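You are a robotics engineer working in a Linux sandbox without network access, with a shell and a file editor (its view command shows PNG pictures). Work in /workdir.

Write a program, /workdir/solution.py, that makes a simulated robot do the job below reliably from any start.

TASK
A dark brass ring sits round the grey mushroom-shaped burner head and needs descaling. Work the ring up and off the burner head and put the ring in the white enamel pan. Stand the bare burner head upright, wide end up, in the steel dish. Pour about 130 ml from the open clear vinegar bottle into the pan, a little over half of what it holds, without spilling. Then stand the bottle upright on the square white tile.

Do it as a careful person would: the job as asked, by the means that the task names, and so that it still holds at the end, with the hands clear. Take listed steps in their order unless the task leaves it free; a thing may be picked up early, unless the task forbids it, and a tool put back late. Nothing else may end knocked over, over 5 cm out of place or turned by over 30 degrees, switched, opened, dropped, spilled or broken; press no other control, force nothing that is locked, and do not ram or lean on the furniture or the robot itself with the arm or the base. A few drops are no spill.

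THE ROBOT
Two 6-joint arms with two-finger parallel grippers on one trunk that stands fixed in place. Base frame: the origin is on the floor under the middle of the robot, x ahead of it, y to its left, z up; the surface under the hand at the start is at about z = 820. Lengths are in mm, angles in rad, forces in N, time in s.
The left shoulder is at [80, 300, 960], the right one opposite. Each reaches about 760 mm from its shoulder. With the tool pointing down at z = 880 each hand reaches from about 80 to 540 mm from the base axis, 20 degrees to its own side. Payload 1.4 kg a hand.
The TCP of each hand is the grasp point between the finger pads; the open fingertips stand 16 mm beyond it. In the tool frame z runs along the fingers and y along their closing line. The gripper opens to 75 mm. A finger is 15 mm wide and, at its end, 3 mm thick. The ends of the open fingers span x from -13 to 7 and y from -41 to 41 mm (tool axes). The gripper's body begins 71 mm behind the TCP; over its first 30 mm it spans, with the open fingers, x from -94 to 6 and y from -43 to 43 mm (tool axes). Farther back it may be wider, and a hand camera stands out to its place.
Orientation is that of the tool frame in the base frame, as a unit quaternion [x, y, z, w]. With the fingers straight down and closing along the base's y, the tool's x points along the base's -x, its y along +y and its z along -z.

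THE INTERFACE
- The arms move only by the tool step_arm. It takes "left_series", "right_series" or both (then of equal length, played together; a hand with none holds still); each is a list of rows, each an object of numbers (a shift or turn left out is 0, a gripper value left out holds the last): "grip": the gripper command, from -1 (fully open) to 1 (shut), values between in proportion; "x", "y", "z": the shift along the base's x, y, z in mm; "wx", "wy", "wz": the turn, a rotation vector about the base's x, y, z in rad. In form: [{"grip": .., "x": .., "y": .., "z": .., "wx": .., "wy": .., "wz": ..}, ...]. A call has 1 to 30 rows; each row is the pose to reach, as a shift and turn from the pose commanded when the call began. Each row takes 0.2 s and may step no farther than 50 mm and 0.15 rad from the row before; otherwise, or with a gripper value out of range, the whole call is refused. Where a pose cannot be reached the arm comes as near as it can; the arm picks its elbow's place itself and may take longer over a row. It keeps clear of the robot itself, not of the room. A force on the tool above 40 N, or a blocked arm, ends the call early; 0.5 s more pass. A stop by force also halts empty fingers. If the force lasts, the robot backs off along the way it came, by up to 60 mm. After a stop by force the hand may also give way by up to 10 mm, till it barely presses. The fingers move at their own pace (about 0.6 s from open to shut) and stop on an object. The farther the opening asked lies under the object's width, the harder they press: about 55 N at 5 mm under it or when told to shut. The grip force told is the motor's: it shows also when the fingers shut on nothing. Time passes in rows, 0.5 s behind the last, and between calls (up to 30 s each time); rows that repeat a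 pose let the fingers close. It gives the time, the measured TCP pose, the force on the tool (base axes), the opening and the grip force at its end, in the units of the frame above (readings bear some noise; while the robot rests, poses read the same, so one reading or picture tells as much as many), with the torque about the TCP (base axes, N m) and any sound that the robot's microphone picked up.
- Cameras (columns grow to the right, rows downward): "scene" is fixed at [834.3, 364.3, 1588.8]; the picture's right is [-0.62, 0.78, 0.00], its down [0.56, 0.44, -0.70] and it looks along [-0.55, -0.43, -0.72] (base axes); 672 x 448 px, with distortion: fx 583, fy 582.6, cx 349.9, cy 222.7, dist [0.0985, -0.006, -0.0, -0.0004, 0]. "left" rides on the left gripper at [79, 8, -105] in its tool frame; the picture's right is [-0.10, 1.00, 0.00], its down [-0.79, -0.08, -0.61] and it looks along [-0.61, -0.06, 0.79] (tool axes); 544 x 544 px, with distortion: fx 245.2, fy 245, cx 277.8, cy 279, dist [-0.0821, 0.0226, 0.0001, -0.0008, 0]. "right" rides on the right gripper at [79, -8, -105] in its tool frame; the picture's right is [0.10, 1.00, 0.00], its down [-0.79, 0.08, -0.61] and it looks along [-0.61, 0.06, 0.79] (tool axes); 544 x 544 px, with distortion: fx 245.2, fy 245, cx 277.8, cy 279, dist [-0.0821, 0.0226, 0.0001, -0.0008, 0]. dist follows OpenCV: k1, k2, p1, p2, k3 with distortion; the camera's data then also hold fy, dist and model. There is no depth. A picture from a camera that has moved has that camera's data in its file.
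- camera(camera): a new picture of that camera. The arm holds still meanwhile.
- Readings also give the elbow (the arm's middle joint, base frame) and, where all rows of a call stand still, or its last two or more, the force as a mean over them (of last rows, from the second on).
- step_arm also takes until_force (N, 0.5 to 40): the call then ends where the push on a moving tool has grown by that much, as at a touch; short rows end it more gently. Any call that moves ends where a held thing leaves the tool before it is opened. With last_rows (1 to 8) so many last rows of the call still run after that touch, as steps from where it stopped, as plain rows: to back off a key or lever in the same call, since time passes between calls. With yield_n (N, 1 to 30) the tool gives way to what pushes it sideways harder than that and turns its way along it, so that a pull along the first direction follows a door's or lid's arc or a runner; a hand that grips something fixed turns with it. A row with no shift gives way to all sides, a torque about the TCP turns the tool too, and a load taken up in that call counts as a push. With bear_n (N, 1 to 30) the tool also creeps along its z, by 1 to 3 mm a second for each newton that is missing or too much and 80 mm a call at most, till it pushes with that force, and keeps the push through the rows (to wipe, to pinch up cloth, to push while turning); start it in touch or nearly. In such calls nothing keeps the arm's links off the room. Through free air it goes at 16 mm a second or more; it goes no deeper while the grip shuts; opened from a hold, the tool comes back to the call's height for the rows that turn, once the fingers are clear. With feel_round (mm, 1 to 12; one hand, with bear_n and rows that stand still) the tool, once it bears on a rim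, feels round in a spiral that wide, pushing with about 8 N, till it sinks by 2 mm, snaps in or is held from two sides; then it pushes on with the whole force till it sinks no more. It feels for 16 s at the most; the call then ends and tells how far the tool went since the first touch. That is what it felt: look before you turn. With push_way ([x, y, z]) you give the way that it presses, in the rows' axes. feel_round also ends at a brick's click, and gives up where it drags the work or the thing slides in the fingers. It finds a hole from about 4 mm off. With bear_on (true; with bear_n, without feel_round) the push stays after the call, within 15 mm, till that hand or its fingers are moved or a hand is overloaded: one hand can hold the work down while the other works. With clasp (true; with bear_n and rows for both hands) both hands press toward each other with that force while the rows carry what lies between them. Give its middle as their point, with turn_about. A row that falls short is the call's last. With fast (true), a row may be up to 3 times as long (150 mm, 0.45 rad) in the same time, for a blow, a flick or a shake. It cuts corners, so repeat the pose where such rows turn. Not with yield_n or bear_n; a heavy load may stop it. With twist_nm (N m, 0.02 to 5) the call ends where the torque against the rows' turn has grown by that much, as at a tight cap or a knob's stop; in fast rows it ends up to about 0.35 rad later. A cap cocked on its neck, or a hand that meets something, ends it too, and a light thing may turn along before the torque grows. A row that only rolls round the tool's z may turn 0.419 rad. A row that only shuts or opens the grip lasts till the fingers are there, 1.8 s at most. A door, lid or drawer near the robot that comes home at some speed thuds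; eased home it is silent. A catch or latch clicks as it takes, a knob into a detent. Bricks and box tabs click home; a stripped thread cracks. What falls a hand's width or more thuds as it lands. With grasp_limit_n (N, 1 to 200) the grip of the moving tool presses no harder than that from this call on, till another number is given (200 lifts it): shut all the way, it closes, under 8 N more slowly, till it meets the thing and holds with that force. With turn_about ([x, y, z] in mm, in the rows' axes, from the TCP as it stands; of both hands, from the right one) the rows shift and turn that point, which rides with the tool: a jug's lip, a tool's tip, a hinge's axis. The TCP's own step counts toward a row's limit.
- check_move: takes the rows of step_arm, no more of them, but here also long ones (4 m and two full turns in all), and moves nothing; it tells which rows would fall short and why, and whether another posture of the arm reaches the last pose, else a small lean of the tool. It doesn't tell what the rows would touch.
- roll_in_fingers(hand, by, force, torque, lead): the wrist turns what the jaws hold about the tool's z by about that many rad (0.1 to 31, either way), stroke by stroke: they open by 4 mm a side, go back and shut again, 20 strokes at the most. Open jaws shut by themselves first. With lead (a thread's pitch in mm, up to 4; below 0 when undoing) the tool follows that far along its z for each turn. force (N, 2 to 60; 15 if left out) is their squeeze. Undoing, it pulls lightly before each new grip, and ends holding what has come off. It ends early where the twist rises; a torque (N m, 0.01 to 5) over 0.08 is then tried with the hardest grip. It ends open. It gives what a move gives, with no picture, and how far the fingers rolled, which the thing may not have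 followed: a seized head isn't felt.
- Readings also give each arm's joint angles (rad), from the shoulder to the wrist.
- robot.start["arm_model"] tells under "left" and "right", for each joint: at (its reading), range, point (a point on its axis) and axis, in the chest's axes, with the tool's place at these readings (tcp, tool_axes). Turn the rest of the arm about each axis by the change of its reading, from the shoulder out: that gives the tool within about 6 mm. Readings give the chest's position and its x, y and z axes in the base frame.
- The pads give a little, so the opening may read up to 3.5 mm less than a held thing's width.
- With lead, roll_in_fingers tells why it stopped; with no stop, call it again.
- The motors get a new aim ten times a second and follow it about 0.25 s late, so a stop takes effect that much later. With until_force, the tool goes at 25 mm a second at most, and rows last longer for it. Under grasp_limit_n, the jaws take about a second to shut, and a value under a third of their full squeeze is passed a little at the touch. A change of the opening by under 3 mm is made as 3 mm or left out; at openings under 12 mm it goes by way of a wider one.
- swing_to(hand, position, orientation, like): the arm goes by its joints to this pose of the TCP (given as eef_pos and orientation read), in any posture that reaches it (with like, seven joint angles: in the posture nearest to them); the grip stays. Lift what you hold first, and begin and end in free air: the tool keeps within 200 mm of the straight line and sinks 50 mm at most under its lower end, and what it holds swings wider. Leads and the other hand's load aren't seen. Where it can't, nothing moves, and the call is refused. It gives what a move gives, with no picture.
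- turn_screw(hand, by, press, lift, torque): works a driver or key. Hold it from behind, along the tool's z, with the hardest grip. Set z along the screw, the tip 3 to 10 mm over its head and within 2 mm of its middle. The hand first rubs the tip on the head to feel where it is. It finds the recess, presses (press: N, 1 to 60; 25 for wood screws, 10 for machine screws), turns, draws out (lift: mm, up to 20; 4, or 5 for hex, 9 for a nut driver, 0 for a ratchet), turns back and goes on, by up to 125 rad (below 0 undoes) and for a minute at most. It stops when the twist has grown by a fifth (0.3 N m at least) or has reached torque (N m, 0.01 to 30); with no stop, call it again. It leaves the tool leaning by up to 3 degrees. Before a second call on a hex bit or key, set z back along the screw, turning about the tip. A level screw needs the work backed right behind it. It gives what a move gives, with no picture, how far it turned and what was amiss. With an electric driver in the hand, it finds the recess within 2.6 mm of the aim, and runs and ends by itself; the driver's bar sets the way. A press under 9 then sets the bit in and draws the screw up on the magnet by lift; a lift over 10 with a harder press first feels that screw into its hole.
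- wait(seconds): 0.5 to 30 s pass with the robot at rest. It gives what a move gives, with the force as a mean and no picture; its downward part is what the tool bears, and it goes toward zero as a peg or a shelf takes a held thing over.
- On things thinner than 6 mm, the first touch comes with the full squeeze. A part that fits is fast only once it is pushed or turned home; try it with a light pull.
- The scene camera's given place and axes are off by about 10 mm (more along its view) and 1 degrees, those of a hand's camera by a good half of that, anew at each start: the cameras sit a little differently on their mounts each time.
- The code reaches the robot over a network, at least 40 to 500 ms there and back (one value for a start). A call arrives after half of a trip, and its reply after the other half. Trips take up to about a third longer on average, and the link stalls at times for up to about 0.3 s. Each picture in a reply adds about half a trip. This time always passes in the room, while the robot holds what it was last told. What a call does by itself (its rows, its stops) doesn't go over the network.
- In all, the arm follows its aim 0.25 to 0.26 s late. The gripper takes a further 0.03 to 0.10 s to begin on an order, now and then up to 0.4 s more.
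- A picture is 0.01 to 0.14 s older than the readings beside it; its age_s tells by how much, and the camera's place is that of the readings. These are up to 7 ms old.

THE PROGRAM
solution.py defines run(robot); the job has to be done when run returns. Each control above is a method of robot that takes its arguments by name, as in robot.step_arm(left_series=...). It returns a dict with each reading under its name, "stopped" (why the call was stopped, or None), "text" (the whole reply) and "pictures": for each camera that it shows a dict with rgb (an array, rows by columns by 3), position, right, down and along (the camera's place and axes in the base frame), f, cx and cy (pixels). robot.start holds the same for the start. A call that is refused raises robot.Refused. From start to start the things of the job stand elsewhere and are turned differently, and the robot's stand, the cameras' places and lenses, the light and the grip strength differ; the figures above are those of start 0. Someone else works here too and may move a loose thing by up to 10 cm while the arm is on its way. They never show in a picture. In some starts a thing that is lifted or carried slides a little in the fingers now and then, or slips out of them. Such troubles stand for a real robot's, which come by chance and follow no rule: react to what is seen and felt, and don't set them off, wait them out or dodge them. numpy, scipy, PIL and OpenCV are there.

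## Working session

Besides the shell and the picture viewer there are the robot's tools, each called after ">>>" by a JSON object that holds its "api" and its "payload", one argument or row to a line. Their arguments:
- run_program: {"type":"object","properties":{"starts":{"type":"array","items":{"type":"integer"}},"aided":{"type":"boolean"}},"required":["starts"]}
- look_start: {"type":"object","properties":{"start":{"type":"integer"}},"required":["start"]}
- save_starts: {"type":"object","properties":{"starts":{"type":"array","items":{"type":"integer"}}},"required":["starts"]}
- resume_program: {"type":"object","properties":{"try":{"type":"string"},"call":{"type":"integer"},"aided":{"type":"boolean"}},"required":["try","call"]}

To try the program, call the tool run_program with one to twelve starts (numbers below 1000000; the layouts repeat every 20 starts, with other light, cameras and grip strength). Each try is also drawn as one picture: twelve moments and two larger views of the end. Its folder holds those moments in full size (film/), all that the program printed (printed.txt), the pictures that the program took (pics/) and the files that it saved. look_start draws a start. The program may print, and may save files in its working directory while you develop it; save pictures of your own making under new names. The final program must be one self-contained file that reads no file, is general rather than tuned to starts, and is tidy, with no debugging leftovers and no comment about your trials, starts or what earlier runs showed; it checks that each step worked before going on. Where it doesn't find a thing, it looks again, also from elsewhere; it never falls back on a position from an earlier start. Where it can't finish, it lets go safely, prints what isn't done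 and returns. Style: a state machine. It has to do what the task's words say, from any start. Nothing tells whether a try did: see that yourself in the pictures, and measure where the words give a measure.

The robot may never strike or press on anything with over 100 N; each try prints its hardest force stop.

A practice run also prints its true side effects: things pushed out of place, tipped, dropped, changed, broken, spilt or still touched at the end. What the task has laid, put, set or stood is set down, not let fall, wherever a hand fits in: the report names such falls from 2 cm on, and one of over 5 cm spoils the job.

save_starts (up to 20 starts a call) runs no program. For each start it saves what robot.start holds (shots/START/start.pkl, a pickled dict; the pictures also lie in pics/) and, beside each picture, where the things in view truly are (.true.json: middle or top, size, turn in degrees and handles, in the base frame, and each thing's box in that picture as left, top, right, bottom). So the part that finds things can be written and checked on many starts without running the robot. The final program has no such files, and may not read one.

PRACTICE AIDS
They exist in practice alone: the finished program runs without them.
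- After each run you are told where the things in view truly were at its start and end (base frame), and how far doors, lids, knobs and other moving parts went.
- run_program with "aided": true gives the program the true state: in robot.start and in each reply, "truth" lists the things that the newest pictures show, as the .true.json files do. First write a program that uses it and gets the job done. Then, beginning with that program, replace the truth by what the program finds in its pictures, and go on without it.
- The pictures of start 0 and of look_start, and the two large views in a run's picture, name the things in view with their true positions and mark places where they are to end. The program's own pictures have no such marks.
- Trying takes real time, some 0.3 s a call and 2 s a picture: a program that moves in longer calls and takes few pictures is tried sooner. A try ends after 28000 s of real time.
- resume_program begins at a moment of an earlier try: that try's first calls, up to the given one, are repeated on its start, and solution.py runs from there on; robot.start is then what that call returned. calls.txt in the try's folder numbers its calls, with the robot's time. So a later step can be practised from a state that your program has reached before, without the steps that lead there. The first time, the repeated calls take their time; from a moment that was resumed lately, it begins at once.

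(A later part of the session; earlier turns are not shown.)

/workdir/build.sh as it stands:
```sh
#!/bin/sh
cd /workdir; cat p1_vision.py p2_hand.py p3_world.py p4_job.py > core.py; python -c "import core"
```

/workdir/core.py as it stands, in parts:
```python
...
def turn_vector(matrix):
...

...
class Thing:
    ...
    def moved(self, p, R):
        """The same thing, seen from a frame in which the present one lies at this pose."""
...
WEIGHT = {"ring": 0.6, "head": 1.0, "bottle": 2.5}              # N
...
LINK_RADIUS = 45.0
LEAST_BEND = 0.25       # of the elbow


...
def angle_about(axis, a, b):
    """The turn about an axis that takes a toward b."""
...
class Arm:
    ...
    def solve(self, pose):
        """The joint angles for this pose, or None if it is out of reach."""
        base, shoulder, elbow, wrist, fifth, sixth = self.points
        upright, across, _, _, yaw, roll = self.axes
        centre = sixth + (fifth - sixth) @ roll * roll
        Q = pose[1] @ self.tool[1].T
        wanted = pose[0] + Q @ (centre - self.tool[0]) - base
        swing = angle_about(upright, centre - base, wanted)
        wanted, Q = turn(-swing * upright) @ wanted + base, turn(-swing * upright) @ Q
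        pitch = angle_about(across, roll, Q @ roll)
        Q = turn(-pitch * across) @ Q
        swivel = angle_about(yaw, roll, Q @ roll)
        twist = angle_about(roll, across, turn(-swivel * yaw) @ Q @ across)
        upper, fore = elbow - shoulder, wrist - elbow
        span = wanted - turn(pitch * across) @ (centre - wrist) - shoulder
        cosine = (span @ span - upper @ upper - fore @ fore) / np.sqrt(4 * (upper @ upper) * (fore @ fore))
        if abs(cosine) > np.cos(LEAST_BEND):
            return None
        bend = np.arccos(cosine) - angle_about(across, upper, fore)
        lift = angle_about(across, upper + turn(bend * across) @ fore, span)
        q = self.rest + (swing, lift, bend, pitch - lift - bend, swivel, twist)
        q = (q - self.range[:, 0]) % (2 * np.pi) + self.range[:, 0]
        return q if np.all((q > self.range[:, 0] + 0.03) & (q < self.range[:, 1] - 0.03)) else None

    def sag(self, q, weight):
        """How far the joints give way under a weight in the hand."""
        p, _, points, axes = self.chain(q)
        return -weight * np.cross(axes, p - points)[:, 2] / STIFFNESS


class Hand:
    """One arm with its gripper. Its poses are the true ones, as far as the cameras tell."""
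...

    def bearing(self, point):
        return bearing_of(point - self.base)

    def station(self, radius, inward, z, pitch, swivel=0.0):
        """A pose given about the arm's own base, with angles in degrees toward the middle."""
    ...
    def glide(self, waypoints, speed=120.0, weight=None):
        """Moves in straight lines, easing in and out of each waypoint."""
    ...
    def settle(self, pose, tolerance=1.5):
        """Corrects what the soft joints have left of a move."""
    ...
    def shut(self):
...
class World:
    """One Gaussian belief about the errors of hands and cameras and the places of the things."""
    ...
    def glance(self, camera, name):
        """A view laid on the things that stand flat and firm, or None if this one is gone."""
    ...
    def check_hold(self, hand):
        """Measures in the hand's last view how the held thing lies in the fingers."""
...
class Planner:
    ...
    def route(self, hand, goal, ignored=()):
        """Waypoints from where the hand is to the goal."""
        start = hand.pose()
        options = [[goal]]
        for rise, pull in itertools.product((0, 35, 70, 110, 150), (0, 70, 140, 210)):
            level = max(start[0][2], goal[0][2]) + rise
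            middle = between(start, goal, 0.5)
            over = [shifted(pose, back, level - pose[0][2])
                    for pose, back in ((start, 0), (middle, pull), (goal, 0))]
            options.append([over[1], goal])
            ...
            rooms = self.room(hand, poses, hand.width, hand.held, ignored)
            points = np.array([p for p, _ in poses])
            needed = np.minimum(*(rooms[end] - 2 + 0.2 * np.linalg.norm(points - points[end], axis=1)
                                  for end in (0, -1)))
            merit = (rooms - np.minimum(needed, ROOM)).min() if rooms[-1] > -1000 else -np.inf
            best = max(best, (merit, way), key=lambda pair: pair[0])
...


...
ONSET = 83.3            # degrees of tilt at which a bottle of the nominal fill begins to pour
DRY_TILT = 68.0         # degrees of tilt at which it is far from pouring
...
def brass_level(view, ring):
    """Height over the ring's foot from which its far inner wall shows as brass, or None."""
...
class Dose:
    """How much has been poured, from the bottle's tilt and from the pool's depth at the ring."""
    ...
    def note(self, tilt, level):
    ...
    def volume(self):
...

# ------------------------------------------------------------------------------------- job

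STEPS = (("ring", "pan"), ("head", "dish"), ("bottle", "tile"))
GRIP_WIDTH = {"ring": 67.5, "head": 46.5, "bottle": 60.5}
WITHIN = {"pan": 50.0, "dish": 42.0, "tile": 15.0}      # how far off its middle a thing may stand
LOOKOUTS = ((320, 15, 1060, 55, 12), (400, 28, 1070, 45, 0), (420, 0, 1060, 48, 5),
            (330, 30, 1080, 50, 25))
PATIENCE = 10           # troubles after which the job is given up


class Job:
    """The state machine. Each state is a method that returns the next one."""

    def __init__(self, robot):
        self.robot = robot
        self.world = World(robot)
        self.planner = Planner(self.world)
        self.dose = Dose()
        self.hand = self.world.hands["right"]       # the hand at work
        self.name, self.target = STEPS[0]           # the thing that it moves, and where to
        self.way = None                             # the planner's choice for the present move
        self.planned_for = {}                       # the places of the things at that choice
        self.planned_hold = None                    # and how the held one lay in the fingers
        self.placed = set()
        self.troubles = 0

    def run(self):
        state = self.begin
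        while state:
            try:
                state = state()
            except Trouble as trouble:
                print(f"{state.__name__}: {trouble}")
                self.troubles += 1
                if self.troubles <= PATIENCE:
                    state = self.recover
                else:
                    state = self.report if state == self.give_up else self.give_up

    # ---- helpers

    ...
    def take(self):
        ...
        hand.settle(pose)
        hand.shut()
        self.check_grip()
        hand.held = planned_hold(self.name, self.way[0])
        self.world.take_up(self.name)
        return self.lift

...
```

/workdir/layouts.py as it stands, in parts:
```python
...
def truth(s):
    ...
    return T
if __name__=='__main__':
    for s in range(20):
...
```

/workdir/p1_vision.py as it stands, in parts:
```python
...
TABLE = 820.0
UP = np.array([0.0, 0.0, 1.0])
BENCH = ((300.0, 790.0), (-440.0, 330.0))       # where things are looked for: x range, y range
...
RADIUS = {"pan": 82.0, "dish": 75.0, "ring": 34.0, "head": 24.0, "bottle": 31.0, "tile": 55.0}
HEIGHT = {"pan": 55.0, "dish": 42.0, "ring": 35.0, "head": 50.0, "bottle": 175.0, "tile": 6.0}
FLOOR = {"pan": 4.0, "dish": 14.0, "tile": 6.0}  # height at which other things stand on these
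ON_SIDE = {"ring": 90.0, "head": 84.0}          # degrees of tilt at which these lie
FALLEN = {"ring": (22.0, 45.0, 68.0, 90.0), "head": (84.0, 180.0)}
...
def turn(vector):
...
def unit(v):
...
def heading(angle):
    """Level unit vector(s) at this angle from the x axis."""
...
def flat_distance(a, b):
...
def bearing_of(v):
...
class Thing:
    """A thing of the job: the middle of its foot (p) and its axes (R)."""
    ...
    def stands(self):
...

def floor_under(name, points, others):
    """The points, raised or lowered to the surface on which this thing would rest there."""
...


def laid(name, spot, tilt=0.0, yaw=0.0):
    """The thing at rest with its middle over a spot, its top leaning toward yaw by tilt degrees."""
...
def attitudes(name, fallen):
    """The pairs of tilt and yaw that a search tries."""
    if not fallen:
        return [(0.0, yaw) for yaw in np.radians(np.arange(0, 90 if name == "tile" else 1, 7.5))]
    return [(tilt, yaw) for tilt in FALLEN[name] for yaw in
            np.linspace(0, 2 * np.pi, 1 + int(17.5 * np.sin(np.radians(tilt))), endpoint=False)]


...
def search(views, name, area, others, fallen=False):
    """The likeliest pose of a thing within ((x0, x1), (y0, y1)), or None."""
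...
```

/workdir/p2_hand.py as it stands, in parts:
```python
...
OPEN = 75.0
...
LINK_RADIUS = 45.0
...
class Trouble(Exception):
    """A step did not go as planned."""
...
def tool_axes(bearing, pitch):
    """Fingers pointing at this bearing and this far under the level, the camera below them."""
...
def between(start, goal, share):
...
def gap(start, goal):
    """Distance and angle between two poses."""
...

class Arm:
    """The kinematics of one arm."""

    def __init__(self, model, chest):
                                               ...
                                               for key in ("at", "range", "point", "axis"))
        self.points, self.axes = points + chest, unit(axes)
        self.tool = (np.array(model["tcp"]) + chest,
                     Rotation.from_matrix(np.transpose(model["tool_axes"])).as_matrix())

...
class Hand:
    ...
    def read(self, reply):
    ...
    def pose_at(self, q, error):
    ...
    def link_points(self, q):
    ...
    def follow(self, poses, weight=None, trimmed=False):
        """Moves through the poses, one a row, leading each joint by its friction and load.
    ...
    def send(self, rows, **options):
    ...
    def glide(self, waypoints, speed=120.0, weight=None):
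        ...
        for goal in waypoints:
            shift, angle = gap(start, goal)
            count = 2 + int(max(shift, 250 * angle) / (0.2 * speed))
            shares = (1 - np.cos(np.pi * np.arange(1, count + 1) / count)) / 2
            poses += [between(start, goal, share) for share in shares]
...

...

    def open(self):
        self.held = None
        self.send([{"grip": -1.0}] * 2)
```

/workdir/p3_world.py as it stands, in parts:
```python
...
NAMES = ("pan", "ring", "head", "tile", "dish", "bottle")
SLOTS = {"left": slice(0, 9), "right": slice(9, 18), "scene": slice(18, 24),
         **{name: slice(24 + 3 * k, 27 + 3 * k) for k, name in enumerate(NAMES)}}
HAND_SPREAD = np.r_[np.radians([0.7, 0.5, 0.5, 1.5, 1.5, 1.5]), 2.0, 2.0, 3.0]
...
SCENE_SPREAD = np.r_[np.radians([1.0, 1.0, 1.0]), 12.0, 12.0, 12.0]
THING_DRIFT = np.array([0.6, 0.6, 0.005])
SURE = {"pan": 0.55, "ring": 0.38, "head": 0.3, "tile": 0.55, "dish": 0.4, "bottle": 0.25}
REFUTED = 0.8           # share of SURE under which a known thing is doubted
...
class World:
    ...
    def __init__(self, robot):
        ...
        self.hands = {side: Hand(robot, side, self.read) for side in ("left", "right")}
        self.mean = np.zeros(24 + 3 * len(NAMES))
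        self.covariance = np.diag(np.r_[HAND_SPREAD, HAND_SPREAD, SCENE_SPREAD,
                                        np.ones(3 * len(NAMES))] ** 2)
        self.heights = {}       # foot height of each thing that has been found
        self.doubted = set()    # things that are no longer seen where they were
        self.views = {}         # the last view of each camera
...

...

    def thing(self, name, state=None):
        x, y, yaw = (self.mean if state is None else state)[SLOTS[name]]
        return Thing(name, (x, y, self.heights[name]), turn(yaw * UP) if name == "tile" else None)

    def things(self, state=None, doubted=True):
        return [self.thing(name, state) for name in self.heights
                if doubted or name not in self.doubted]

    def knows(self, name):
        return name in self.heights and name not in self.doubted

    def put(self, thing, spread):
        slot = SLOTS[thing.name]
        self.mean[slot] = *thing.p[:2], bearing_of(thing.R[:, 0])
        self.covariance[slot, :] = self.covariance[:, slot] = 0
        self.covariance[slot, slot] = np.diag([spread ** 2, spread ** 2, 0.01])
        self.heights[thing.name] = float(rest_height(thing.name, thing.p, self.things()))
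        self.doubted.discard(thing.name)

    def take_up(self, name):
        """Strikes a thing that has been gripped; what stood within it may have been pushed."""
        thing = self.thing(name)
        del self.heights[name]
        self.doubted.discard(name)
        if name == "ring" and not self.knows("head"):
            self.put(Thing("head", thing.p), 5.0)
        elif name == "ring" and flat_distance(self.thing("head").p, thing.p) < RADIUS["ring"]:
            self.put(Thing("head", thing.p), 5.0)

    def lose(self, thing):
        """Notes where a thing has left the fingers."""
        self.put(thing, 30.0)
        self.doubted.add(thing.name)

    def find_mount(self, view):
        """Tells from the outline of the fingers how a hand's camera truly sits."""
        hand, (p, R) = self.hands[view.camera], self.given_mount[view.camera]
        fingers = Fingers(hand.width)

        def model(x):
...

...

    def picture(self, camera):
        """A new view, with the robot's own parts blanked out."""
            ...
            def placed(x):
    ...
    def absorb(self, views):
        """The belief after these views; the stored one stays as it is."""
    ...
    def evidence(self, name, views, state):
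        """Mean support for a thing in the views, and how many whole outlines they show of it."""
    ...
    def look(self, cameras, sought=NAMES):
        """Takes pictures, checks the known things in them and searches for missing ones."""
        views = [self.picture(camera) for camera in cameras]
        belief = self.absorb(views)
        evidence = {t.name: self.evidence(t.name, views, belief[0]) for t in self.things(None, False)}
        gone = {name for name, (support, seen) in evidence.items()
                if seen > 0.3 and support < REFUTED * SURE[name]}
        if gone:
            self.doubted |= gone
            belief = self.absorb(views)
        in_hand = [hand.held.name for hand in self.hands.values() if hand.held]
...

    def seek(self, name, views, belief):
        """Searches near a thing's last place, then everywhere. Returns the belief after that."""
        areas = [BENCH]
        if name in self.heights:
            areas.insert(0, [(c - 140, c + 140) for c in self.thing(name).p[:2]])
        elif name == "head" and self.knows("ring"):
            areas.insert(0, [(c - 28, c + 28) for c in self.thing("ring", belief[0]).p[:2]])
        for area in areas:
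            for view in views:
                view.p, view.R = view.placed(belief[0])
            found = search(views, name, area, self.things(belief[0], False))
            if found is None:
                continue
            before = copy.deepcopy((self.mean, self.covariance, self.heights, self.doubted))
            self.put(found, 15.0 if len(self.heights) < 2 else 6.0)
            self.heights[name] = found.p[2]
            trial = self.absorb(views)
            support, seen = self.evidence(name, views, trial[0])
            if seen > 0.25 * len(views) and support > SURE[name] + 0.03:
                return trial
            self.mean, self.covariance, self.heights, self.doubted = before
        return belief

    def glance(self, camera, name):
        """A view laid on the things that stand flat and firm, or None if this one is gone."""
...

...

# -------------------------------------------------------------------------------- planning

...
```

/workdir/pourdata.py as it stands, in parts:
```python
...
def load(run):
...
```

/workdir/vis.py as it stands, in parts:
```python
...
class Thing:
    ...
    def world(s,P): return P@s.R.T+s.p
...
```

```bash
cd /workdir; python3 - <<'E'
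s=open('p1_vision.py').read()
s=s.replace('''    if not fallen:
        return [(0.0, yaw) for yaw in np.radians(np.arange(0, 90 if name == "tile" else 1, 7.5))]
    return [(tilt, yaw) for tilt in FALLEN[name] for yaw in
''','''    if name == "tile":
        return [(0.0, yaw) for yaw in np.radians(np.arange(0, 90, 7.5))]
    return [(tilt, yaw) for tilt in (0.0, *(FALLEN.get(name, ()) if fallen else ())) for yaw in
''')
s=s.replace('''def floor_under(name, points, others):''','''def floor_under(name, points, others):''')
open('p1_vision.py','w').write(s)

s=open('p2_hand.py').read()
s=s.replace('''        self.points, self.axes = points + chest, unit(axes)
''','''        self.points, self.axes = points + chest, unit(axes)
        self.range[4] += (0.2, -0.2)        # keeps the wrist off its singular postures
''')
s=s.replace('''    def open(self):
        self.held = None
        self.send([{"grip": -1.0}] * 2)
''','''    def open(self, width):
        self.held = None
        if abs(self.width - width) > 3:
            self.send([{"grip": 1 - 2 * width / OPEN}] * 2)
''')
open('p2_hand.py','w').write(s)

s=open('p3_world.py').read()
s=s.replace("slice(24 + 3 * k, 27 + 3 * k)","slice(24 + 6 * k, 30 + 6 * k)")
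s=s.replace("THING_DRIFT = np.array([0.6, 0.6, 0.005])","THING_DRIFT = np.array([0.6, 0.6, 0.0, 0.0, 0.0, 0.005])")
s=s.replace('"head": 0.3,','"head": 0.4,')
s=s.replace("np.zeros(24 + 3 * len(NAMES))","np.zeros(24 + 6 * len(NAMES))").replace("np.ones(3 * len(NAMES))","np.ones(6 * len(NAMES))")
s=s.replace('''        self.heights = {}       # foot height of each thing that has been found
''','''        self.axes = {}          # of each thing that has been found; its state is a place and a turn
        self.ring_lifted = False
''')
a=s.index('    def thing(self, name');b=s.index('    def find_mount')
s=s[:a]+'''    def thing(self, name, state=None):
        x = (self.mean if state is None else state)[SLOTS[name]]
        return Thing(name, x[:3], turn(x[3:]) @ self.axes[name])

    def things(self, state=None, doubted=True):
        return [self.thing(name, state) for name in self.axes if doubted or name not in self.doubted]

    def knows(self, name):
        return name in self.axes and name not in self.doubted

    def put(self, thing, spread):
        slot = SLOTS[thing.name]
        loose = (0.01, 1e-4, 1e-4, 0.1) if thing.stands() else (3.0, 0.1, 0.1, 0.1)
        self.mean[slot] = *thing.p, 0, 0, 0
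        self.covariance[slot, :] = self.covariance[:, slot] = 0
        self.covariance[slot, slot] = np.diag(np.square((spread, spread, *loose)))
        self.axes[thing.name] = thing.R
        self.doubted.discard(thing.name)

    def let_go(self, thing, spread):
        """Notes where a thing has left the fingers: it will stand there, or lie on its side."""
        spot = floor_under(thing.name, thing.middle(), self.things())
        tilt = ON_SIDE.get(thing.name, 0.0) if thing.tilt() > 45 else 0.0
        self.put(laid(thing.name, spot, tilt, bearing_of(thing.R[:, 2])), spread)

    def ringed(self):
        """Whether the ring sits round the head, which is then hard to make out."""
        return self.knows("ring") and (not self.ring_lifted or "head" in self.axes and flat_distance(
            self.thing("head").p, self.thing("ring").middle()) < 20)

    def take_up(self, name):
        """Strikes a thing that has been gripped; what stood within it may have been pushed."""
        if name == "ring" and self.ringed():
            self.let_go(Thing("head", self.thing("ring").middle()), 5.0)
        self.ring_lifted |= name == "ring"
        self.doubted.discard(name)
        del self.axes[name]

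'''+s[b:]
s=s.replace('''        views = [self.picture(camera) for camera in cameras]
        belief = self.absorb(views)
''','''        self.views.clear()
        views = [self.picture(camera) for camera in cameras]
        belief = self.absorb(views)
''')
s=s.replace('''        if gone:
            self.doubted |= gone
''','''        if self.ringed() and "ring" not in gone:
            gone.discard("head")
        if gone:
            self.doubted |= gone
''')
a=s.index('    def seek(');b=s.index('    def glance')
s=s[:a]+'''    def seek(self, name, views, belief):
        """Searches near a thing's last place, then everywhere. Returns the belief after that."""
        if name == "head" and self.ringed():
            self.let_go(Thing("head", self.thing("ring", belief[0]).middle()), 5.0)
            return self.absorb(views)
        areas, seen_before = [BENCH], name in self.axes
        if seen_before:
            areas.insert(0, [(c - 140, c + 140) for c in self.thing(name).p[:2]])
        for area in areas:
            for view in views:
                view.p, view.R = view.placed(belief[0])
            found = search(views, name, area, self.things(belief[0], False), fallen=seen_before)
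            if found is None:
                continue
            before = copy.deepcopy((self.mean, self.covariance, self.axes, self.doubted))
            self.put(found, 15.0 if len(self.axes) < 2 else 6.0)
            trial = self.absorb(views)
            support, seen = self.evidence(name, views, trial[0])
            if seen > 0.25 * len(views) and support > SURE[name] + 0.03:
                return trial
            self.mean, self.covariance, self.axes, self.doubted = before
        return belief

'''+s[b:]
a=s.index('# -------------------------------------------------------------------------------- planning')
open('p3_world.py','w').write(s[:a].rstrip()+'\n')
E
cat > p4_plan.py <<'E'


# -------------------------------------------------------------------------------- planning

# A way to take a thing: height of the grip over its foot, how far beyond the TCP that point lies,
# the thing's width there, the opening, from how far back and up the hand moves in, and the
# pitches of the fingers against the thing's foot in degrees (over 90: the camera on top).
# The first way is the usual one; the others reach down to a thing that has fallen.
Grasp = collections.namedtuple("Grasp", "height beyond width opening back up pitches")
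ANY_PITCH = (45, 135, 55, 125, 35, 145, 20, 160, 6, 174)
GRASPS = {"ring": (Grasp(26, 7, 67.5, OPEN, 55, 10, (50, 55, 45, 40, 35)),
                   Grasp(26, 7, 67.5, OPEN, 0, 55, ANY_PITCH)),
          "head": (Grasp(33, 2, 46.5, OPEN, 50, 10, (50, 55, 60, 45, 40, 35)),
                   Grasp(41.5, 5, 46.5, 62, 0, 45, ANY_PITCH),
                   Grasp(20.5, 6, 15, 40, 0, 50, (6, 174)),
                   Grasp(2, 6, 39, 56, 0, 40, (-45, -135))),
          "bottle": (Grasp(85, -2, 60.5, OPEN, 65, 10, (20, 15, 10)),)}
Hold = collections.namedtuple("Hold", "hand grasp held")        # held: the thing in the tool frame
ROOM = 18.0             # clearance that is thought ample
ENOUGH, HOPELESS = 2.0, -12.0       # merits: clearance less the cost of an awkward way
CLUTTER = 75.0          # height over the table that the tipped bottle keeps


def swivels(limit):
    return np.radians(np.arange(-limit, limit + 1, 10))


def planned_hold(name, grasp, pitch):
    """The thing in the tool frame as it should lie after a grasp at this pitch."""
    R = tool_axes(0.0, np.radians(pitch))
    return Thing(name, R.T @ (-grasp.height * UP) + [0, 0, grasp.beyond], R.T)


def holding_pose(held, thing, spin):
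    """The tool's pose that lays the held thing on this one, the fingers at this angle round it."""
    axis = held.R[:, 2]
    ahead = unit(UP - axis[2] * axis)
    R = thing.R @ turn(spin * UP) @ np.array([ahead, np.cross(axis, ahead), axis])
    return thing.p - R @ held.p, R


def shifted(pose, back=0.0, up=0.0):
    """The pose moved level against the way the fingers point, and up."""
    p, R = pose
    return p - back * heading(bearing_of(R[:, 2])) + up * UP, R


def within_reach(hand, pose):
    """The pose, with the fingers raised toward the level as far as is needed to reach it."""
    p, R = pose
    outward = hand.bearing(p)
    for bearing, angle in itertools.product((bearing_of(R[:, 2]), outward), np.arange(0, 19, 3)):
        eased = turn(-np.radians(angle) * heading(bearing + np.pi / 2)) @ R
        if hand.joints((p + 6 * heading(outward), eased)) is not None:
            return p, eased
    return pose


def pouring_pose(hand, pan, way, tilt):
    """The tool's pose that holds the bottle at this tilt with its mouth over the pan."""
    bearing, twist, rise = way
    R = turn(hand.sign * tilt * heading(bearing))
    z = max(CLUTTER + HEIGHT["bottle"] * R[2, 2] + RADIUS["bottle"] * np.sin(tilt),
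            112 + rise + 125 * R[2, 2])
    mouth = pan.p + 12 * hand.sign * heading(bearing + np.pi / 2) + z * UP
    bottle = Thing("bottle", mouth - HEIGHT["bottle"] * R[:, 2], R)
    return holding_pose(hand.held, bottle, bearing - hand.sign * twist)


def best_of(options, enough=ROOM):
    """Of (cost, function that gives a clearance and a result): the best merit and its result."""
    best = HOPELESS, None
    for cost, option in sorted(options, key=lambda pair: pair[0]):
        if best[0] >= min(enough, ROOM - cost):
            break
        room, result = option()
        if min(room, ROOM) - cost > best[0]:
            best = min(room, ROOM) - cost, result
    return best


class Planner:
    """Chooses poses and ways that keep a hand clear of the things and of the other arm."""

    def __init__(self, world):
        self.world = world

    def room(self, hand, poses, width, held=None, ignored=()):
        """The clearance at each of the poses, or None if one of them is out of reach."""
        joints = list(itertools.takewhile(lambda q: q is not None, map(hand.joints, poses)))
        if len(joints) < len(poses):
            return None
        other = self.world.other(hand)
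        other_points, other_radii = self.solid(other, other.balls(other.width, other.held),
                                               other.pose(), other.q)
        things = [thing for thing in self.world.things() if thing.name not in ignored]
        balls, rooms = hand.balls(width, held), []
        for pose, q in zip(poses, joints):
            points, radii = self.solid(hand, balls, pose, q)
            distances = [points[:, 2] - TABLE, (cdist(points, other_points) - other_radii).min(1) - 15,
                         *(thing.distance(points) for thing in things)]
            rooms.append((np.min(distances, 0) - radii).min())
        return np.array(rooms)

    def least_room(self, *arguments, **options):
        rooms = self.room(*arguments, **options)
        return -np.inf if rooms is None else rooms.min()

    @staticmethod
    def solid(hand, balls, pose, q):
        links = hand.link_points(q)
        return (np.vstack([balls[0] @ pose[1].T + pose[0], links]),
                np.r_[balls[1], np.full(len(links), LINK_RADIUS)])

    def pour(self, hand):
        """Bearing of the tipping axis, twist of the hand about the bottle, and extra height."""
        pan = self.world.thing("pan")
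        outward = hand.bearing(pan.p)

        def option(*way):
            poses = [pouring_pose(hand, pan, way, tilt)
                     for tilt in np.radians((0, 20, 40, 60, 75, 85, 92, 100))]
            farther = poses[-2][0] + 8 * heading(outward), poses[-2][1]
            return self.least_room(hand, [*poses, farther], hand.width, hand.held), way

        merit, way = best_of(
            (6 * abs(swivel) + 0.2 * rise - twist, functools.partial(option, outward + swivel, twist, rise))
            for swivel, twist, rise in itertools.product(swivels(50), np.radians((20, 10, 0)), (0, 12, 24)))
        if merit < -5:
            raise Trouble("the bottle cannot be tipped over the pan")
        return way

    def watch(self, hand):
        """Waypoints to where this hand's camera looks into the pan, or None."""
        middle = self.world.thing("pan").p + 25 * UP

        def option(bearing, distance, slope):
            R = tool_axes(bearing, slope + np.radians(10))
            eye = middle + distance * (np.sin(slope) * UP - np.cos(slope) * heading(bearing))
            pose = eye - R @ hand.mount[0], R
            room = self.least_room(hand, [pose], hand.width) - 15
            way = room > 0 and self.route(hand, pose)
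            return room if way else -np.inf, way

        return best_of(
            (3 * abs(swivel) + 0.03 * distance - 10 * slope,
             functools.partial(option, hand.bearing(middle) + swivel, distance, slope))
            for swivel, distance, slope in itertools.product(swivels(50), (260, 290, 320, 360),
                                                             np.radians((44, 38))))[1]

    def route(self, hand, goal):
        """Waypoints from where the hand is to the goal, or None."""
        start, q = hand.pose(), hand.joints(goal)
        if q is None:
            return None
        middle = between(start, goal, 0.5)
        if gap(start, goal)[1] > 1:
            middle = middle[0], hand.pose_at((hand.q + q) / 2, hand.error)[1]
        options = [[goal]]
        for rise, pull in itertools.product((0, 35, 70, 110, 150), (0, 70, 140, 210)):
            level = max(start[0][2], goal[0][2]) + rise
            pulled = middle[0] - pull * heading(hand.bearing(middle[0])), middle[1]
            over = [shifted(pose, up=level - pose[0][2]) for pose in (start, pulled, goal)]
            options += [[over[1], goal], [*over, goal]] + [[over[0], over[2], goal]] * (not pull)
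        options.sort(key=lambda way: sum(gap(a, b)[0] + 30 for a, b in zip([start] + way, way)))
        best = -10.0, None
        for way in options:
            way = [within_reach(hand, pose) for pose in way[:-1]] + [goal]
            poses = [between(a, b, share) for a, b in zip([start] + way, way)
                     for share in np.linspace(0, 1, 2 + int(span(a, b) / 20))]
            rooms = self.room(hand, poses, hand.width, hand.held)
            if rooms is None:
                continue
            needed = np.minimum(*([rooms[end] - 2 + 0.2 * gap(pose, poses[end])[0] for pose in poses]
                                  for end in (0, -1)))
            merit = (rooms - np.minimum(needed, ROOM)).min()
            if merit > best[0]:
                best = merit, way
            if merit >= 0:
                break
        return best[1]


class Transfer:
    """The search for grasps, and if need be stopovers, that stand one thing on its target."""

    def __init__(self, planner, name, target):
        self.planner, self.world, self.name, self.target = planner, planner.world, name, target
        self.holds = [(0.4 * rank, Hold(hand, grasp, planned_hold(name, grasp, pitch)))
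                      for grasp in GRASPS[name] for rank, pitch in enumerate(grasp.pitches)
                      for hand in self.world.hands.values()]
        self.stopovers = self.free_places()
        self.access, self.take, self.place = map(functools.lru_cache(None),
                                                 (self.access, self.take, self.place))

    def free_places(self):
        """(Cost, thing) for places between the other things, near the robot, where it can rest."""
        others = [thing for thing in self.world.things() if thing.name != self.name]
        xs, ys, _ = np.transpose([other.p for other in others])
        spots = [np.array([x, y, TABLE]) for x in min(xs) + np.array([0, 50])
                 for y in np.arange(min(ys), max(ys), 30)]
        spots = [spot for spot in spots if all(
            flat_distance(spot, other.p) > RADIUS[other.name] + RADIUS[self.name] + 25 for other in others)]
        places = []
        for hand in self.world.hands.values():
            for rank, spot in enumerate(sorted(spots, key=lambda spot: flat_distance(spot, hand.base))[:3]):
                places.append((rank, laid(self.name, spot)))
                if self.name in ON_SIDE:
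                    places += [(rank + 1, laid(self.name, spot, ON_SIDE[self.name], yaw))
                               for yaw in hand.bearing(spot) + np.radians((90, -90, 60, -60, 120, -120))]
        return places

    def spins(self, hold, thing, offsets, ignored):
        """Options for each angle of the fingers round a thing, with the hand at these offsets."""
        hand, grasp, held = hold
        usual = grasp is GRASPS[self.name][0]
        natural = bearing_of((0.1 * heading(hand.bearing(thing.p)) - UP) @ thing.R)

        def option(spin):
            pose = holding_pose(held, thing, spin)
            room = self.planner.least_room(hand, [shifted(pose, *offset) for offset in offsets],
                                           grasp.opening, ignored=ignored)
            return room if usual else 2 * room, (thing, spin)

        limit = 50 if usual else 180 if abs(thing.R[2, 2]) > 0.6 else 20
        return [((2 if limit == 180 else 6) * abs(swivel), functools.partial(option, natural + swivel))
                for swivel in swivels(limit)]

    def access(self, hold, thing):
        """Merit, and thing and spin, of the best way to get the fingers round a thing at rest."""
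        back, up = hold.grasp.back, hold.grasp.up
        if back and not thing.stands():
            return HOPELESS, None
        ignored = ("ring", "head") if self.name == "ring" and self.world.ringed() else (self.name,)
        offsets = (back, up), (back / 2, up / 2), (-0.15 * back, 0), (0, 25)
        return best_of(self.spins(hold, thing, offsets, ignored))

    def take(self, thing, stopovers, any_grasp=True):
        """Merit, and hold and spin, of the best way to take a thing for so many stopovers."""
        def option(hold):
            merit, way = self.access(hold, thing)
            return (min(merit, self.place(hold, stopovers)[0]), (hold, way[1])) if way else (merit, None)

        nearer = "left" if self.world.thing(self.target).p[1] > 0 else "right"
        return best_of([(cost + (hold.hand.side != nearer), functools.partial(option, hold))
                        for cost, hold in self.holds if any_grasp or hold.grasp is GRASPS[self.name][0]],
                       10.0 if any_grasp else ROOM)

    def place(self, hold, stopovers):
        """Merit, and thing and spin, of the best place for the held thing, with so many to follow."""
        if stopovers:
            def option(place):
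                merit, way = self.access(hold, place)
                return min(merit, self.take(place, stopovers - 1)[0]) if way else merit, way

            return best_of([(cost, functools.partial(option, place)) for cost, place in self.stopovers], 8.0)
        foot = self.world.thing(self.target).p + FLOOR[self.target] * UP
        outward = hold.hand.bearing(foot)
        offsets = ((-4, 0), (70, 0)) if self.name == "bottle" else ((-4, 0),)
        nearer = ((0, 0), (8, 8)) if self.target == "tile" else ((0, 0), (10, 1.5), (20, 3))
        options = []
        for (shift, cost), tilt in itertools.product(nearer, (0, 5, 10) if self.name == "ring" else (0,)):
            thing = laid(self.name, foot - shift * heading(outward), tilt, outward + np.pi)
            options += [(cost + 0.5 * tilt + more, option)
                        for more, option in self.spins(hold, thing, offsets, (self.name,))]
        return best_of(options)

    def first_grasp(self):
        """The hold and spin to take the thing with, or None; the plainest good way is preferred."""
        tries = [(0, False), (0, True), (1, True), (2, True)] if self.name in ON_SIDE else [(0, False)]
        thing = self.world.thing(self.name)
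        return self.plainest(functools.partial(self.take, thing, *arguments) for arguments in tries)

    def next_place(self, hold):
        """Where to set the held thing down, and the spin, or None."""
        return self.plainest(functools.partial(self.place, hold, stopovers)
                             for stopovers in range(3 if self.name in ON_SIDE else 1))

    def any_place(self, hold):
        return best_of((cost, functools.partial(self.access, hold, place))
                       for cost, place in self.stopovers)[1]

    @staticmethod
    def plainest(searches):
        best = -np.inf, None
        for rank, search_way in enumerate(searches):
            merit, way = search_way()
            if way and merit - 5 * rank > best[0]:
                best = merit - 5 * rank, way
            if merit >= ENOUGH:
                break
        return best[1]
E
git mv 2>/dev/null; mv p4_job.py p5_job.py; cat build.sh; sed -i 's/p4_job.py/p4_plan.py p5_job.py/' build.sh
python3 - <<'E'
s=open('/workdir/p2_hand.py').read()
s=s.replace('''class Arm:''','''def span(start, goal):
    """The length of a move, a turn counting as the way of a point 250 mm out."""
    shift, angle = gap(start, goal)
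    return max(shift, 250 * angle)


class Arm:''')
s=s.replace('''            shift, angle = gap(start, goal)
            count = 2 + int(max(shift, 250 * angle) / (0.2 * speed))
''','''            count = 2 + int(span(start, goal) / (0.2 * speed))
''')
open('/workdir/p2_hand.py','w').write(s)
E
cat build.sh
```

```text
#!/bin/sh
cd /workdir; cat p1_vision.py p2_hand.py p3_world.py p4_job.py > core.py; python -c "import core"
#!/bin/sh
cd /workdir; cat p1_vision.py p2_hand.py p3_world.py p4_plan.py p5_job.py > core.py; python -c "import core"
```

```bash
cd /workdir; python3 - <<'E'
s=open('p2_hand.py').read()
s=s.replace('''LEAST_BEND = 0.25       # of the elbow
''','''SPARE = np.array([0.03, 0.03, 0.13, 0.03, 0.12, 0.03])          # range that plans leave unused
''')
s=s.replace('''        self.range[4] += (0.2, -0.2)        # keeps the wrist off its singular postures
''','''        upper, fore = np.diff(self.points[1:4], axis=0)
        self.bend = angle_about(self.axes[2], upper, fore)
        self.range[2, 0] = self.rest[2] - self.bend + 0.12      # keeps the elbow bent
        self.range[4] += (0.1, -0.1)                            # and the wrist's axes apart
''')
a=s.index("        upper, fore = elbow - shoulder");b=s.index('    def sag(')
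s=s[:a]+'''        upper, fore = elbow - shoulder, wrist - elbow
        chord = wanted - turn(pitch * across) @ (centre - wrist) - shoulder
        a, b, c = np.linalg.norm([upper, fore, chord], axis=1)
        bend = np.arccos(np.clip((c * c - a * a - b * b) / (2 * a * b), -1, 1)) - self.bend
        lift = angle_about(across, upper + turn(bend * across) @ fore, chord)
        q = self.rest + (swing, lift, bend, pitch - lift - bend, swivel, twist)
        q = (q - self.range[:, 0]) % (2 * np.pi) + self.range[:, 0]
        return q if np.all(q < self.range[:, 1]) else None

'''+s[b:]
s=s.replace('''    def bearing(self, point):''','''    def reaches(self, pose):
        """Whether the tool can have this pose with some range to spare."""
        q, (low, high) = self.joints(pose), self.arm.range.T
        return q is not None and np.all((q > low + SPARE) & (q < high - SPARE))

    def bearing(self, point):''')
open('p2_hand.py','w').write(s)
s=open('p4_plan.py').read()
s=s.replace("if hand.joints((p + 6 * heading(outward), eased)) is not None:","if hand.reaches((p + 6 * heading(outward), eased)):")
s=s.replace('''    def least_room(self, *arguments, **options):
        rooms = self.room(*arguments, **options)
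        return -np.inf if rooms is None else rooms.min()
''','''    def least_room(self, hand, poses, width, held=None, ignored=()):
        if not all(map(hand.reaches, poses)):
            return -np.inf
        return self.room(hand, poses, width, held, ignored).min()
''')
s=s.replace('''            needed = np.minimum(*([rooms[end] - 2 + 0.2 * gap(pose, poses[end])[0] for pose in poses]
                                  for end in (0, -1)))
''','''            points = np.array([p for p, _ in poses])
            needed = np.minimum(*(rooms[end] - 2 + 0.2 * np.linalg.norm(points - points[end], axis=1)
                                  for end in (0, -1)))
''')
open('p4_plan.py','w').write(s)

s=open('p5_job.py').read()
a=s.index('# ------------------------------------------------------------------------------------- job')
s=s[:a]+'''# ------------------------------------------------------------------------------------- job

STEPS = (("ring", "pan"), ("head", "dish"), ("bottle", "tile"))
LIFT = {"ring": 75.0, "head": 55.0, "bottle": 60.0}
WITHIN = {"pan": 50.0, "dish": 45.0, "tile": 15.0}      # how far off its middle a thing may stand
LOOKOUTS = ((320, 15, 1060, 55, 12), (400, 28, 1070, 45, 0), (420, 0, 1060, 48, 5),
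            (330, 30, 1080, 50, 25))
PATIENCE = 3            # times that the same trouble is borne
MOST_STATES = 200


class Job:
    """The state machine. Each state is a method that returns the next one."""

    def __init__(self, robot):
        self.robot = robot
        self.world = World(robot)
        self.planner = Planner(self.world)
        self.dose = Dose()
        self.hand = self.world.hands["right"]       # the hand at work
        self.name, self.target = STEPS[0]           # the thing that it moves, and where to
        self.grasp = GRASPS[self.name][0]           # and how it takes it
        self.way = None                             # the planner's choice for the present move
        self.planned_for = {}                       # the things as they were at that choice
        self.planned_hold = None                    # and how the held one lay in the fingers
        self.watching = False                       # whether the free hand looks into the pan
        self.placed = set()

    def run(self):
        state, troubles = self.begin, collections.Counter()
        for count in itertools.count():
            try:
                state = state()
            except Trouble as trouble:
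                print(f"{state.__name__}: {trouble}")
                troubles[state, self.name] += 1
                if state == self.give_up:
                    state = self.report if troubles[state, self.name] > PATIENCE else state
                else:
                    state = self.give_up if troubles[state, self.name] > PATIENCE else self.recover
            if state is None:
                return
            if count > MOST_STATES and state == self.choose:
                state = self.give_up

    # ---- helpers

    def look(self):
        self.world.look(("scene", self.world.other(self.hand).side, self.hand.side))
        if self.hand.held:
            self.check_grip()
            self.world.check_hold(self.hand)

    def grips(self):
        return abs(self.hand.width - self.grasp.width) < 6

    def check_grip(self):
        if not self.grips():
            raise Trouble(f"the {self.name} is not in the fingers")

    def held_thing(self):
        return self.hand.held.moved(*self.hand.pose())

    def plan(self, way):
        if way is None:
            raise Trouble(f"no hand can bring the {self.name} to the {self.target}")
        self.way = way
        self.planned_for = {thing.name: thing for thing in self.world.things()}
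        self.planned_hold = self.hand.held

    def plan_holds(self, needed):
        """Whether the needed thing is still seen, and all things are as they were planned for."""
        def same(now, before, shift, angle):
            return before and np.all(np.less(gap((now.p, now.R), (before.p, before.R)), (shift, angle)))

        held, before = self.hand.held, self.planned_hold
        if held and (np.linalg.norm(held.p - before.p) > 8 or held.R[:, 2] @ before.R[:, 2] < 0.997):
            return False
        return self.world.knows(needed) and all(
            same(thing, self.planned_for.get(thing.name), 12, 0.3) for thing in self.world.things())

    def travel(self, hand, goal):
        waypoints = self.planner.route(hand, goal)
        if waypoints is None:
            raise Trouble(f"the {hand.side} hand has no free way")
        hand.glide(waypoints, 90.0 if hand.held else 130.0)

    def park(self, hand, lookout=0):
        goal = hand.station(*LOOKOUTS[lookout])
        if hand.held and self.name == "bottle":
            bearing = bearing_of(goal[1][:, 2])
            foot = (goal[0] + 60 * heading(bearing)) * [1, 1, 0] + (TABLE + 90) * UP
            goal = holding_pose(hand.held, Thing("bottle", foot), bearing)
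        if span(hand.pose(), goal) > 30:
            self.travel(hand, goal)

    def withdraw(self):
        """Opens the fingers and takes them off the thing that they were at."""
        hand = self.hand
        hand.open(max(self.grasp.opening, hand.width))
        back, up = (70, 10) if self.name == "bottle" else (0.2 * self.grasp.back, 65)
        if hand.pose()[0][2] < TABLE + 200:
            hand.glide([within_reach(hand, shifted(hand.pose(), back, up))], 40.0, 0.0)

    def is_right(self, name, target):
        """Whether a thing is seen to be where and how the job wants it."""
        if not (self.world.knows(name) and self.world.knows(target)):
            return False
        thing = self.world.thing(name)
        return (flat_distance(thing.middle(), self.world.thing(target).p) < WITHIN[target]
                and (thing.stands() or name == "ring"))

    def needed(self):
        """The things that the next move cannot do without."""
        names = [self.target] if self.hand.held else [self.name, self.target]
        return names + ["pan"] * (self.name == "bottle" and not self.dose.done)

    def transfer(self):
        return Transfer(self.planner, self.name, self.target)

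    def grasp_pose(self):
        hold, spin = self.way
        return holding_pose(hold.held, self.world.thing(self.name), spin)

    def place_pose(self):
        place, spin = self.way
        drift = self.world.thing(self.target).p - self.planned_for[self.target].p
        return holding_pose(self.hand.held, place.shifted(drift), spin)

    def lower(self, pose):
        """Lowers the held thing until it rests at this pose of the hand."""
        self.hand.glide([shifted(pose, up=12)], 40.0)
        self.hand.settle(shifted(pose, up=10))
        self.hand.glide([shifted(pose, up=-4)], 20.0, 0.0)

    def pour_pose(self, tilt):
        return pouring_pose(self.hand, self.world.thing("pan"), self.way, np.radians(tilt))

    def tip_to(self, tilt, rate):
        """Tips the bottle at a rate in degrees a second; a long turn also corrects its place."""
        now, (p, R) = self.held_thing().tilt(), self.hand.pose()
        planned = self.pour_pose(now)
        shift, twist = p - planned[0], turn_vector(R @ planned[1].T)
        poses = []
        for next_tilt in np.linspace(now, tilt, 2 + int(abs(tilt - now) / (0.2 * rate)))[1:]:
            p, R = self.pour_pose(next_tilt)
            kept = np.interp(abs(next_tilt - now), (8.0, 30.0), (1.0, 0.0))
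            poses.append((p + kept * shift, turn(kept * twist) @ R))
        self.hand.follow(poses, trimmed=True)

    def bottle_is_tipped(self):
        return self.name == "bottle" and self.held_thing().tilt() > 20

    def pool_level(self):
        """Looks into the pan with the free hand: where the brass begins, if that can be told."""
        view = self.world.glance(self.world.other(self.hand).side, "pan")
        if view is None:
            raise Trouble("the pan is no longer under the bottle")
        if self.watching and self.is_right("ring", "pan") and self.world.thing("ring").stands():
            return brass_level(view, self.world.thing("ring"))
        return None

    # ---- states

    def begin(self):
        for hand in self.world.hands.values():
            hand.glide([within_reach(hand, shifted(hand.pose(), up=80)), hand.station(*LOOKOUTS[0])])
        self.world.look(("scene",), ("pan", "ring"))
        return self.survey

    def survey(self):
        """Looks from one place after another until all things that are still to move are found."""
        wanted = set(NAMES) - self.placed - {self.hand.held and self.name}
        for lookout in range(len(LOOKOUTS)):
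            for hand in self.world.hands.values():
                self.park(hand, lookout)
            self.look()
            if all(map(self.world.knows, wanted)):
                break
        for name in self.needed():
            if not self.world.knows(name):
                raise Trouble(f"the {name} is not to be seen")
        return self.choose

    def choose(self):
        """Picks the first step that is not done. A thing that fell into place is set down anew."""
        if not self.hand.held:
            for self.name, self.target in STEPS:
                seen = self.world.knows(self.name) and self.world.knows(self.target)
                if seen and not self.is_right(self.name, self.target):
                    self.placed.discard(self.name)
                if self.name not in self.placed:
                    break
            else:
                return self.report
        if not all(map(self.world.knows, self.needed())):
            return self.survey
        if not self.hand.held:
            return self.approach
        return self.bring_bottle if self.name == "bottle" and not self.dose.done else self.carry

    def approach(self):
        """Brings the open fingers near the thing, looking twice on the way."""
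        way = self.transfer().first_grasp()
        if way is None and self.name != "bottle" and self.is_right(self.name, self.target):
            self.placed.add(self.name)
            return self.choose
        self.plan(way)
        self.hand, self.grasp, _ = way[0]
        hand, back, up = self.hand, self.grasp.back, self.grasp.up
        self.park(self.world.other(hand))
        hand.open(self.grasp.opening)
        for offset in ((1.2 * back, up + 50), (back, up)):
            self.travel(hand, within_reach(hand, shifted(self.grasp_pose(), *offset)))
            self.look()
            if not self.plan_holds(self.name):
                return self.choose
        return self.take

    def take(self):
        hand, pose = self.hand, self.grasp_pose()
        hand.settle(shifted(pose, self.grasp.back, self.grasp.up))
        hand.glide([pose], 40.0)
        hand.settle(pose)
        self.world.doubted.add(self.name)
        hand.shut()
        self.check_grip()
        hand.held = self.way[0].held
        self.world.take_up(self.name)
        return self.lift

    def lift(self):
        hand = self.hand
        goal = within_reach(hand, shifted(hand.pose(), up=LIFT[self.name]))
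        hand.glide([goal], 35.0, WEIGHT[self.name] - 0.01 * self.dose.volume() * (self.name == "bottle"))
        self.look()
        return self.choose

    def bring_bottle(self):
        """Brings the upright bottle to the pan."""
        self.park(self.world.other(self.hand))
        self.plan(self.planner.pour(self.hand))
        self.travel(self.hand, self.pour_pose(0.0))
        self.look()
        return self.tip_bottle if self.plan_holds("pan") else self.choose

    def tip_bottle(self):
        """Tips the bottle to short of pouring and sets the other hand to watch the pan."""
        watcher = self.world.other(self.hand)
        self.tip_to(DRY_TILT, 12.0)
        waypoints = self.planner.watch(watcher)
        self.watching = waypoints is not None
        if self.watching:
            watcher.glide(waypoints, 130.0)
        self.look()
        if not self.plan_holds("pan"):
            return self.right_bottle
        if self.dose.tilt == DRY_TILT:
            self.dose.dry_level = self.pool_level()
        return self.pour

    def pour(self):
        """Tips the bottle a little farther and sees what has run out."""
        tilt = self.dose.next_tilt()
        if tilt is None:
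            self.dose.done = True
            return self.right_bottle
        self.tip_to(tilt, 3.0)
        self.world.read(self.robot.wait(seconds=3.5 if tilt > ONSET - 3 else 1.5))
        self.check_grip()
        self.dose.note(self.held_thing().tilt(), self.pool_level())
        return self.pour

    def right_bottle(self):
        if self.held_thing().tilt() > DRY_TILT:
            self.tip_to(DRY_TILT, 10.0)
        self.park(self.world.other(self.hand))
        self.tip_to(0.0, 14.0)
        self.hand.weight = WEIGHT["bottle"] - 0.01 * self.dose.volume()
        self.look()
        return self.choose

    def carry(self):
        """Brings the held thing over its target, or over a place from where to take it anew."""
        hand = self.hand
        self.park(self.world.other(hand))
        self.plan(self.transfer().next_place(Hold(hand, self.grasp, hand.held)))
        up = HEIGHT[self.target] - FLOOR[self.target] + 22
        self.travel(hand, within_reach(hand, shifted(self.place_pose(), up=up)))
        self.look()
        return self.set_down if self.plan_holds(self.target) else self.choose

    def set_down(self):
        self.lower(self.place_pose())
        return self.release

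    def release(self):
        self.world.let_go(self.held_thing(), 4.0)
        if self.is_right(self.name, self.target):
            self.placed.add(self.name)
        self.withdraw()
        self.look()
        self.park(self.hand)
        self.look()
        return self.choose

    def recover(self):
        """Gets back to a state from which the next step can be chosen."""
        hand = self.hand
        if hand.held and self.grips():
            if self.bottle_is_tipped():
                return self.right_bottle
            hand.glide([within_reach(hand, shifted(hand.pose(), up=25))], 40.0)
            self.look()
            return self.choose
        if hand.held:
            self.world.let_go(self.held_thing(), 30.0)
            self.world.doubted.add(self.name)
        self.withdraw()
        return self.survey

    def give_up(self):
        """Sets down what is held, wherever there is room, and takes the hand away."""
        hand = self.hand
        if hand.held and self.grips():
            if self.bottle_is_tipped():
                self.tip_to(0.0, 10.0)
            self.plan(self.transfer().any_place(Hold(hand, self.grasp, hand.held)))
            pose = holding_pose(hand.held, *self.way)
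            self.travel(hand, within_reach(hand, shifted(pose, up=40)))
            self.lower(pose)
        self.withdraw()
        return self.report

    def report(self):
        for name, target in STEPS:
            if not self.is_right(name, target):
                print(f"Not done, or not seen to be: the {name} at the {target}.")
        if not self.dose.done:
            print("Not done: the pouring.")
        print(f"About {self.dose.volume():.0f} ml have been poured.")


def run(robot):
    Job(robot).run()
'''
s=s.replace('''        self.world.doubted.add(self.name)
        hand.shut()
        self.check_grip()
''','''        hand.shut()
        if not self.grips():
            self.world.doubted.add(self.name)
        self.check_grip()
''')
open('p5_job.py','w').write(s)
E
./build.sh
cat > t_plan.py <<'E'
"""offline planner test with true positions"""
import pickle,time,sys,core
from core import *
from layouts import truth
class Rob:
    class Refused(Exception):pass
    def __init__(s,n): s.start=pickle.load(open(f'shots/{n}/start.pkl','rb'))
    def wait(s,seconds):return None
def fm(s,v):s.hands[v.camera].mount=s.given_mount[v.camera]
World.find_mount=fm
def follow(s,poses,weight=None,trimmed=False):
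    for p in poses:
        q=s.joints(p)
        if q is None: raise Trouble('reach')
        s.q=q
Hand.follow=follow
Hand.shut=lambda s:setattr(s,'width',J[0].grasp.width)
def op(s,w): s.held=None;s.width=w
Hand.open=op
World.look=World.check_hold=World.read=lambda *a:None
Job.pool_level=lambda s:None
def wrap(cls,n,f):
    o=getattr(cls,n)
    def g(*a,**k):
        r=o(*a,**k);f(a,r);return r
    setattr(cls,n,g)
out=[];J=[None];M=[0]
op_=Transfer.plainest
def pl(searches):
    ms=[]
    def w(f):
        def g():r=f();ms.append('%.0f'%r[0]);return r
        return g
    r=op_(map(w,searches));M[0]=','.join(ms);return r
Transfer.plainest=staticmethod(pl)
def fg(a,r):
    if r is None:out.append('NOGRASP '+M[0]);return
    h,g,held=r[0];R=holding_pose(held,a[0].world.thing(a[0].name),r[1])[1]
    out.append('| %s %s g%d p%.0f (sw%.0f) m%s'%(a[0].name[0],h.side[0],GRASPS[a[0].name].index(g),np.degrees(np.arctan2(-held.R[2,2],-held.R[0,2])),np.degrees(bearing_of(R[:,2])-h.bearing(a[0].world.thing(a[0].name).p)),M[0]))
wrap(Transfer,'first_grasp',fg)
wrap(Transfer,'next_place',lambda a,r:out.append('-> %s m%s'%('NONE' if r is None else 'goal' if flat_distance(r[0].p,a[0].world.thing(a[0].target).p)<30 else '%.0f,%.0f t%.0f'%(*r[0].p[:2],r[0].tilt()),M[0])))
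wrap(Planner,'watch',lambda a,r:out.append('W%s'%(r and len(r))))
core.print=lambda s:out.append('<%s>'%s) if 'poured' not in s else None
def setup(n):
    T=truth(n);j=J[0]=Job(Rob(n));out.clear()
    for k in NAMES:
        if k in T:j.world.put(Thing(k,np.r_[T[k]['centre'][:2],820]),1)
        else: j.world.put(Thing(k,np.r_[T['ring']['centre'][:2],820]+{'tile':[-40,-230,0],'dish':[0,200,0],'head':[0,0,0]}[k]),1)
    return j
if __name__=='__main__':
  for n in range(20):
    j=setup(n);t0=time.time();j.run()
    print(n,*out,'%.1fs'%(time.time()-t0))
E
python3 t_plan.py
```

```text
0 | r l g0 p50 (sw20) m12 -> goal m14 | h l g0 p50 (sw20) m15 -> goal m18 | b r g0 p20 (sw0) m18 W1 -> goal m18 1.3s
1 | r l g0 p50 (sw20) m12 -> goal m14 | h l g0 p50 (sw20) m15 -> goal m18 | b r g0 p20 (sw0) m18 W1 -> goal m18 1.2s
2 | r l g0 p50 (sw20) m12 -> goal m14 | h l g0 p50 (sw20) m15 -> goal m18 | b r g0 p20 (sw-0) m18 W1 -> goal m18 1.3s
3 | r l g1 p35 (sw30) m2,7 -> goal m8 | h r g0 p50 (sw-10) m16 -> goal m18 | b r g0 p20 (sw-0) m18 W1 -> goal m18 2.1s
4 | r l g0 p40 (sw10) m3 -> goal m4 | h l g0 p50 (sw20) m16 -> goal m18 | b r g0 p20 (sw0) m18 W1 -> goal m18 1.1s
5 | r l g0 p40 (sw10) m3 -> goal m4 | h l g0 p50 (sw20) m16 -> goal m18 | b r g0 p20 (sw0) m18 W1 -> goal m18 1.1s
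6 | r l g0 p50 (sw10) m13 -> goal m14 | h l g0 p50 (sw20) m16 -> goal m18 | b r g0 p20 (sw-0) m17 W1 -> goal m17 1.6s
7 | r r g0 p50 (sw-10) m13 -> goal m14 | h r g0 p50 (sw-10) m16 -> goal m18 | b r g0 p20 (sw0) m16 W1 -> goal m16 1.7s
8 | r r g0 p45 (sw-0) m7 -> goal m8 | h l g0 p45 (sw20) m15 -> goal m18 | b r g0 p20 (sw0) m18 W1 -> goal m18 1.1s
9 | r r g0 p45 (sw10) m10 -> goal m11 | h r g0 p55 (sw-0) m12 -> goal m17 | b r g0 p20 (sw-0) m18 WNone -> goal m18 1.1s
10 | r l g0 p50 (sw20) m12 -> goal m14 | h l g0 p50 (sw20) m15 -> goal m18 | b r g0 p20 (sw-0) m16 W1 -> goal m16 1.4s
11 | r r g0 p50 (sw-10) m12 -> goal m14 | h l g0 p50 (sw30) m15 -> goal m18 | b l g0 p20 (sw10) m16 W1 -> goal m18 1.6s
12 | r r g0 p50 (sw-10) m12 -> goal m14 | h l g0 p50 (sw30) m15 -> goal m18 | b r g0 p20 (sw0) m15 W1 -> goal m15 1.7s
13 | r r g0 p45 (sw0) m7 -> goal m8 | h r g0 p40 (sw0) m15 -> goal m18 | b r g0 p20 (sw0) m18 W1 -> goal m18 1.1s
14 | r r g0 p50 (sw0) m14 -> goal m14 | h r g0 p50 (sw-10) m16 -> goal m18 | b r g0 p20 (sw0) m18 W1 -> goal m18 1.3s
15 | r r g0 p55 (sw0) m14 -> goal m14 | h r g0 p45 (sw0) m16 -> goal m18 | b r g0 p20 (sw0) m18 W1 -> goal m18 1.3s
16 | r l g0 p50 (sw20) m12 -> goal m14 | h l g0 p50 (sw20) m15 -> goal m18 | b r g0 p20 (sw0) m17 W1 -> goal m17 1.4s
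17 | r r g0 p50 (sw0) m14 -> goal m14 | h r g0 p45 (sw-10) m15 -> goal m18 | b r g0 p20 (sw0) m18 W1 -> goal m18 1.3s
18 | r r g0 p45 (sw0) m10 -> goal m11 | h r g0 p50 (sw0) m17 -> goal m18 | b r g0 p20 (sw-0) m18 WNone -> goal m18 0.9s
19 | r r g0 p50 (sw-10) m13 -> goal m14 | h r g0 p50 (sw-10) m16 -> goal m17 | b r g0 p20 (sw0) m15 W1 -> goal m15 1.6s
```

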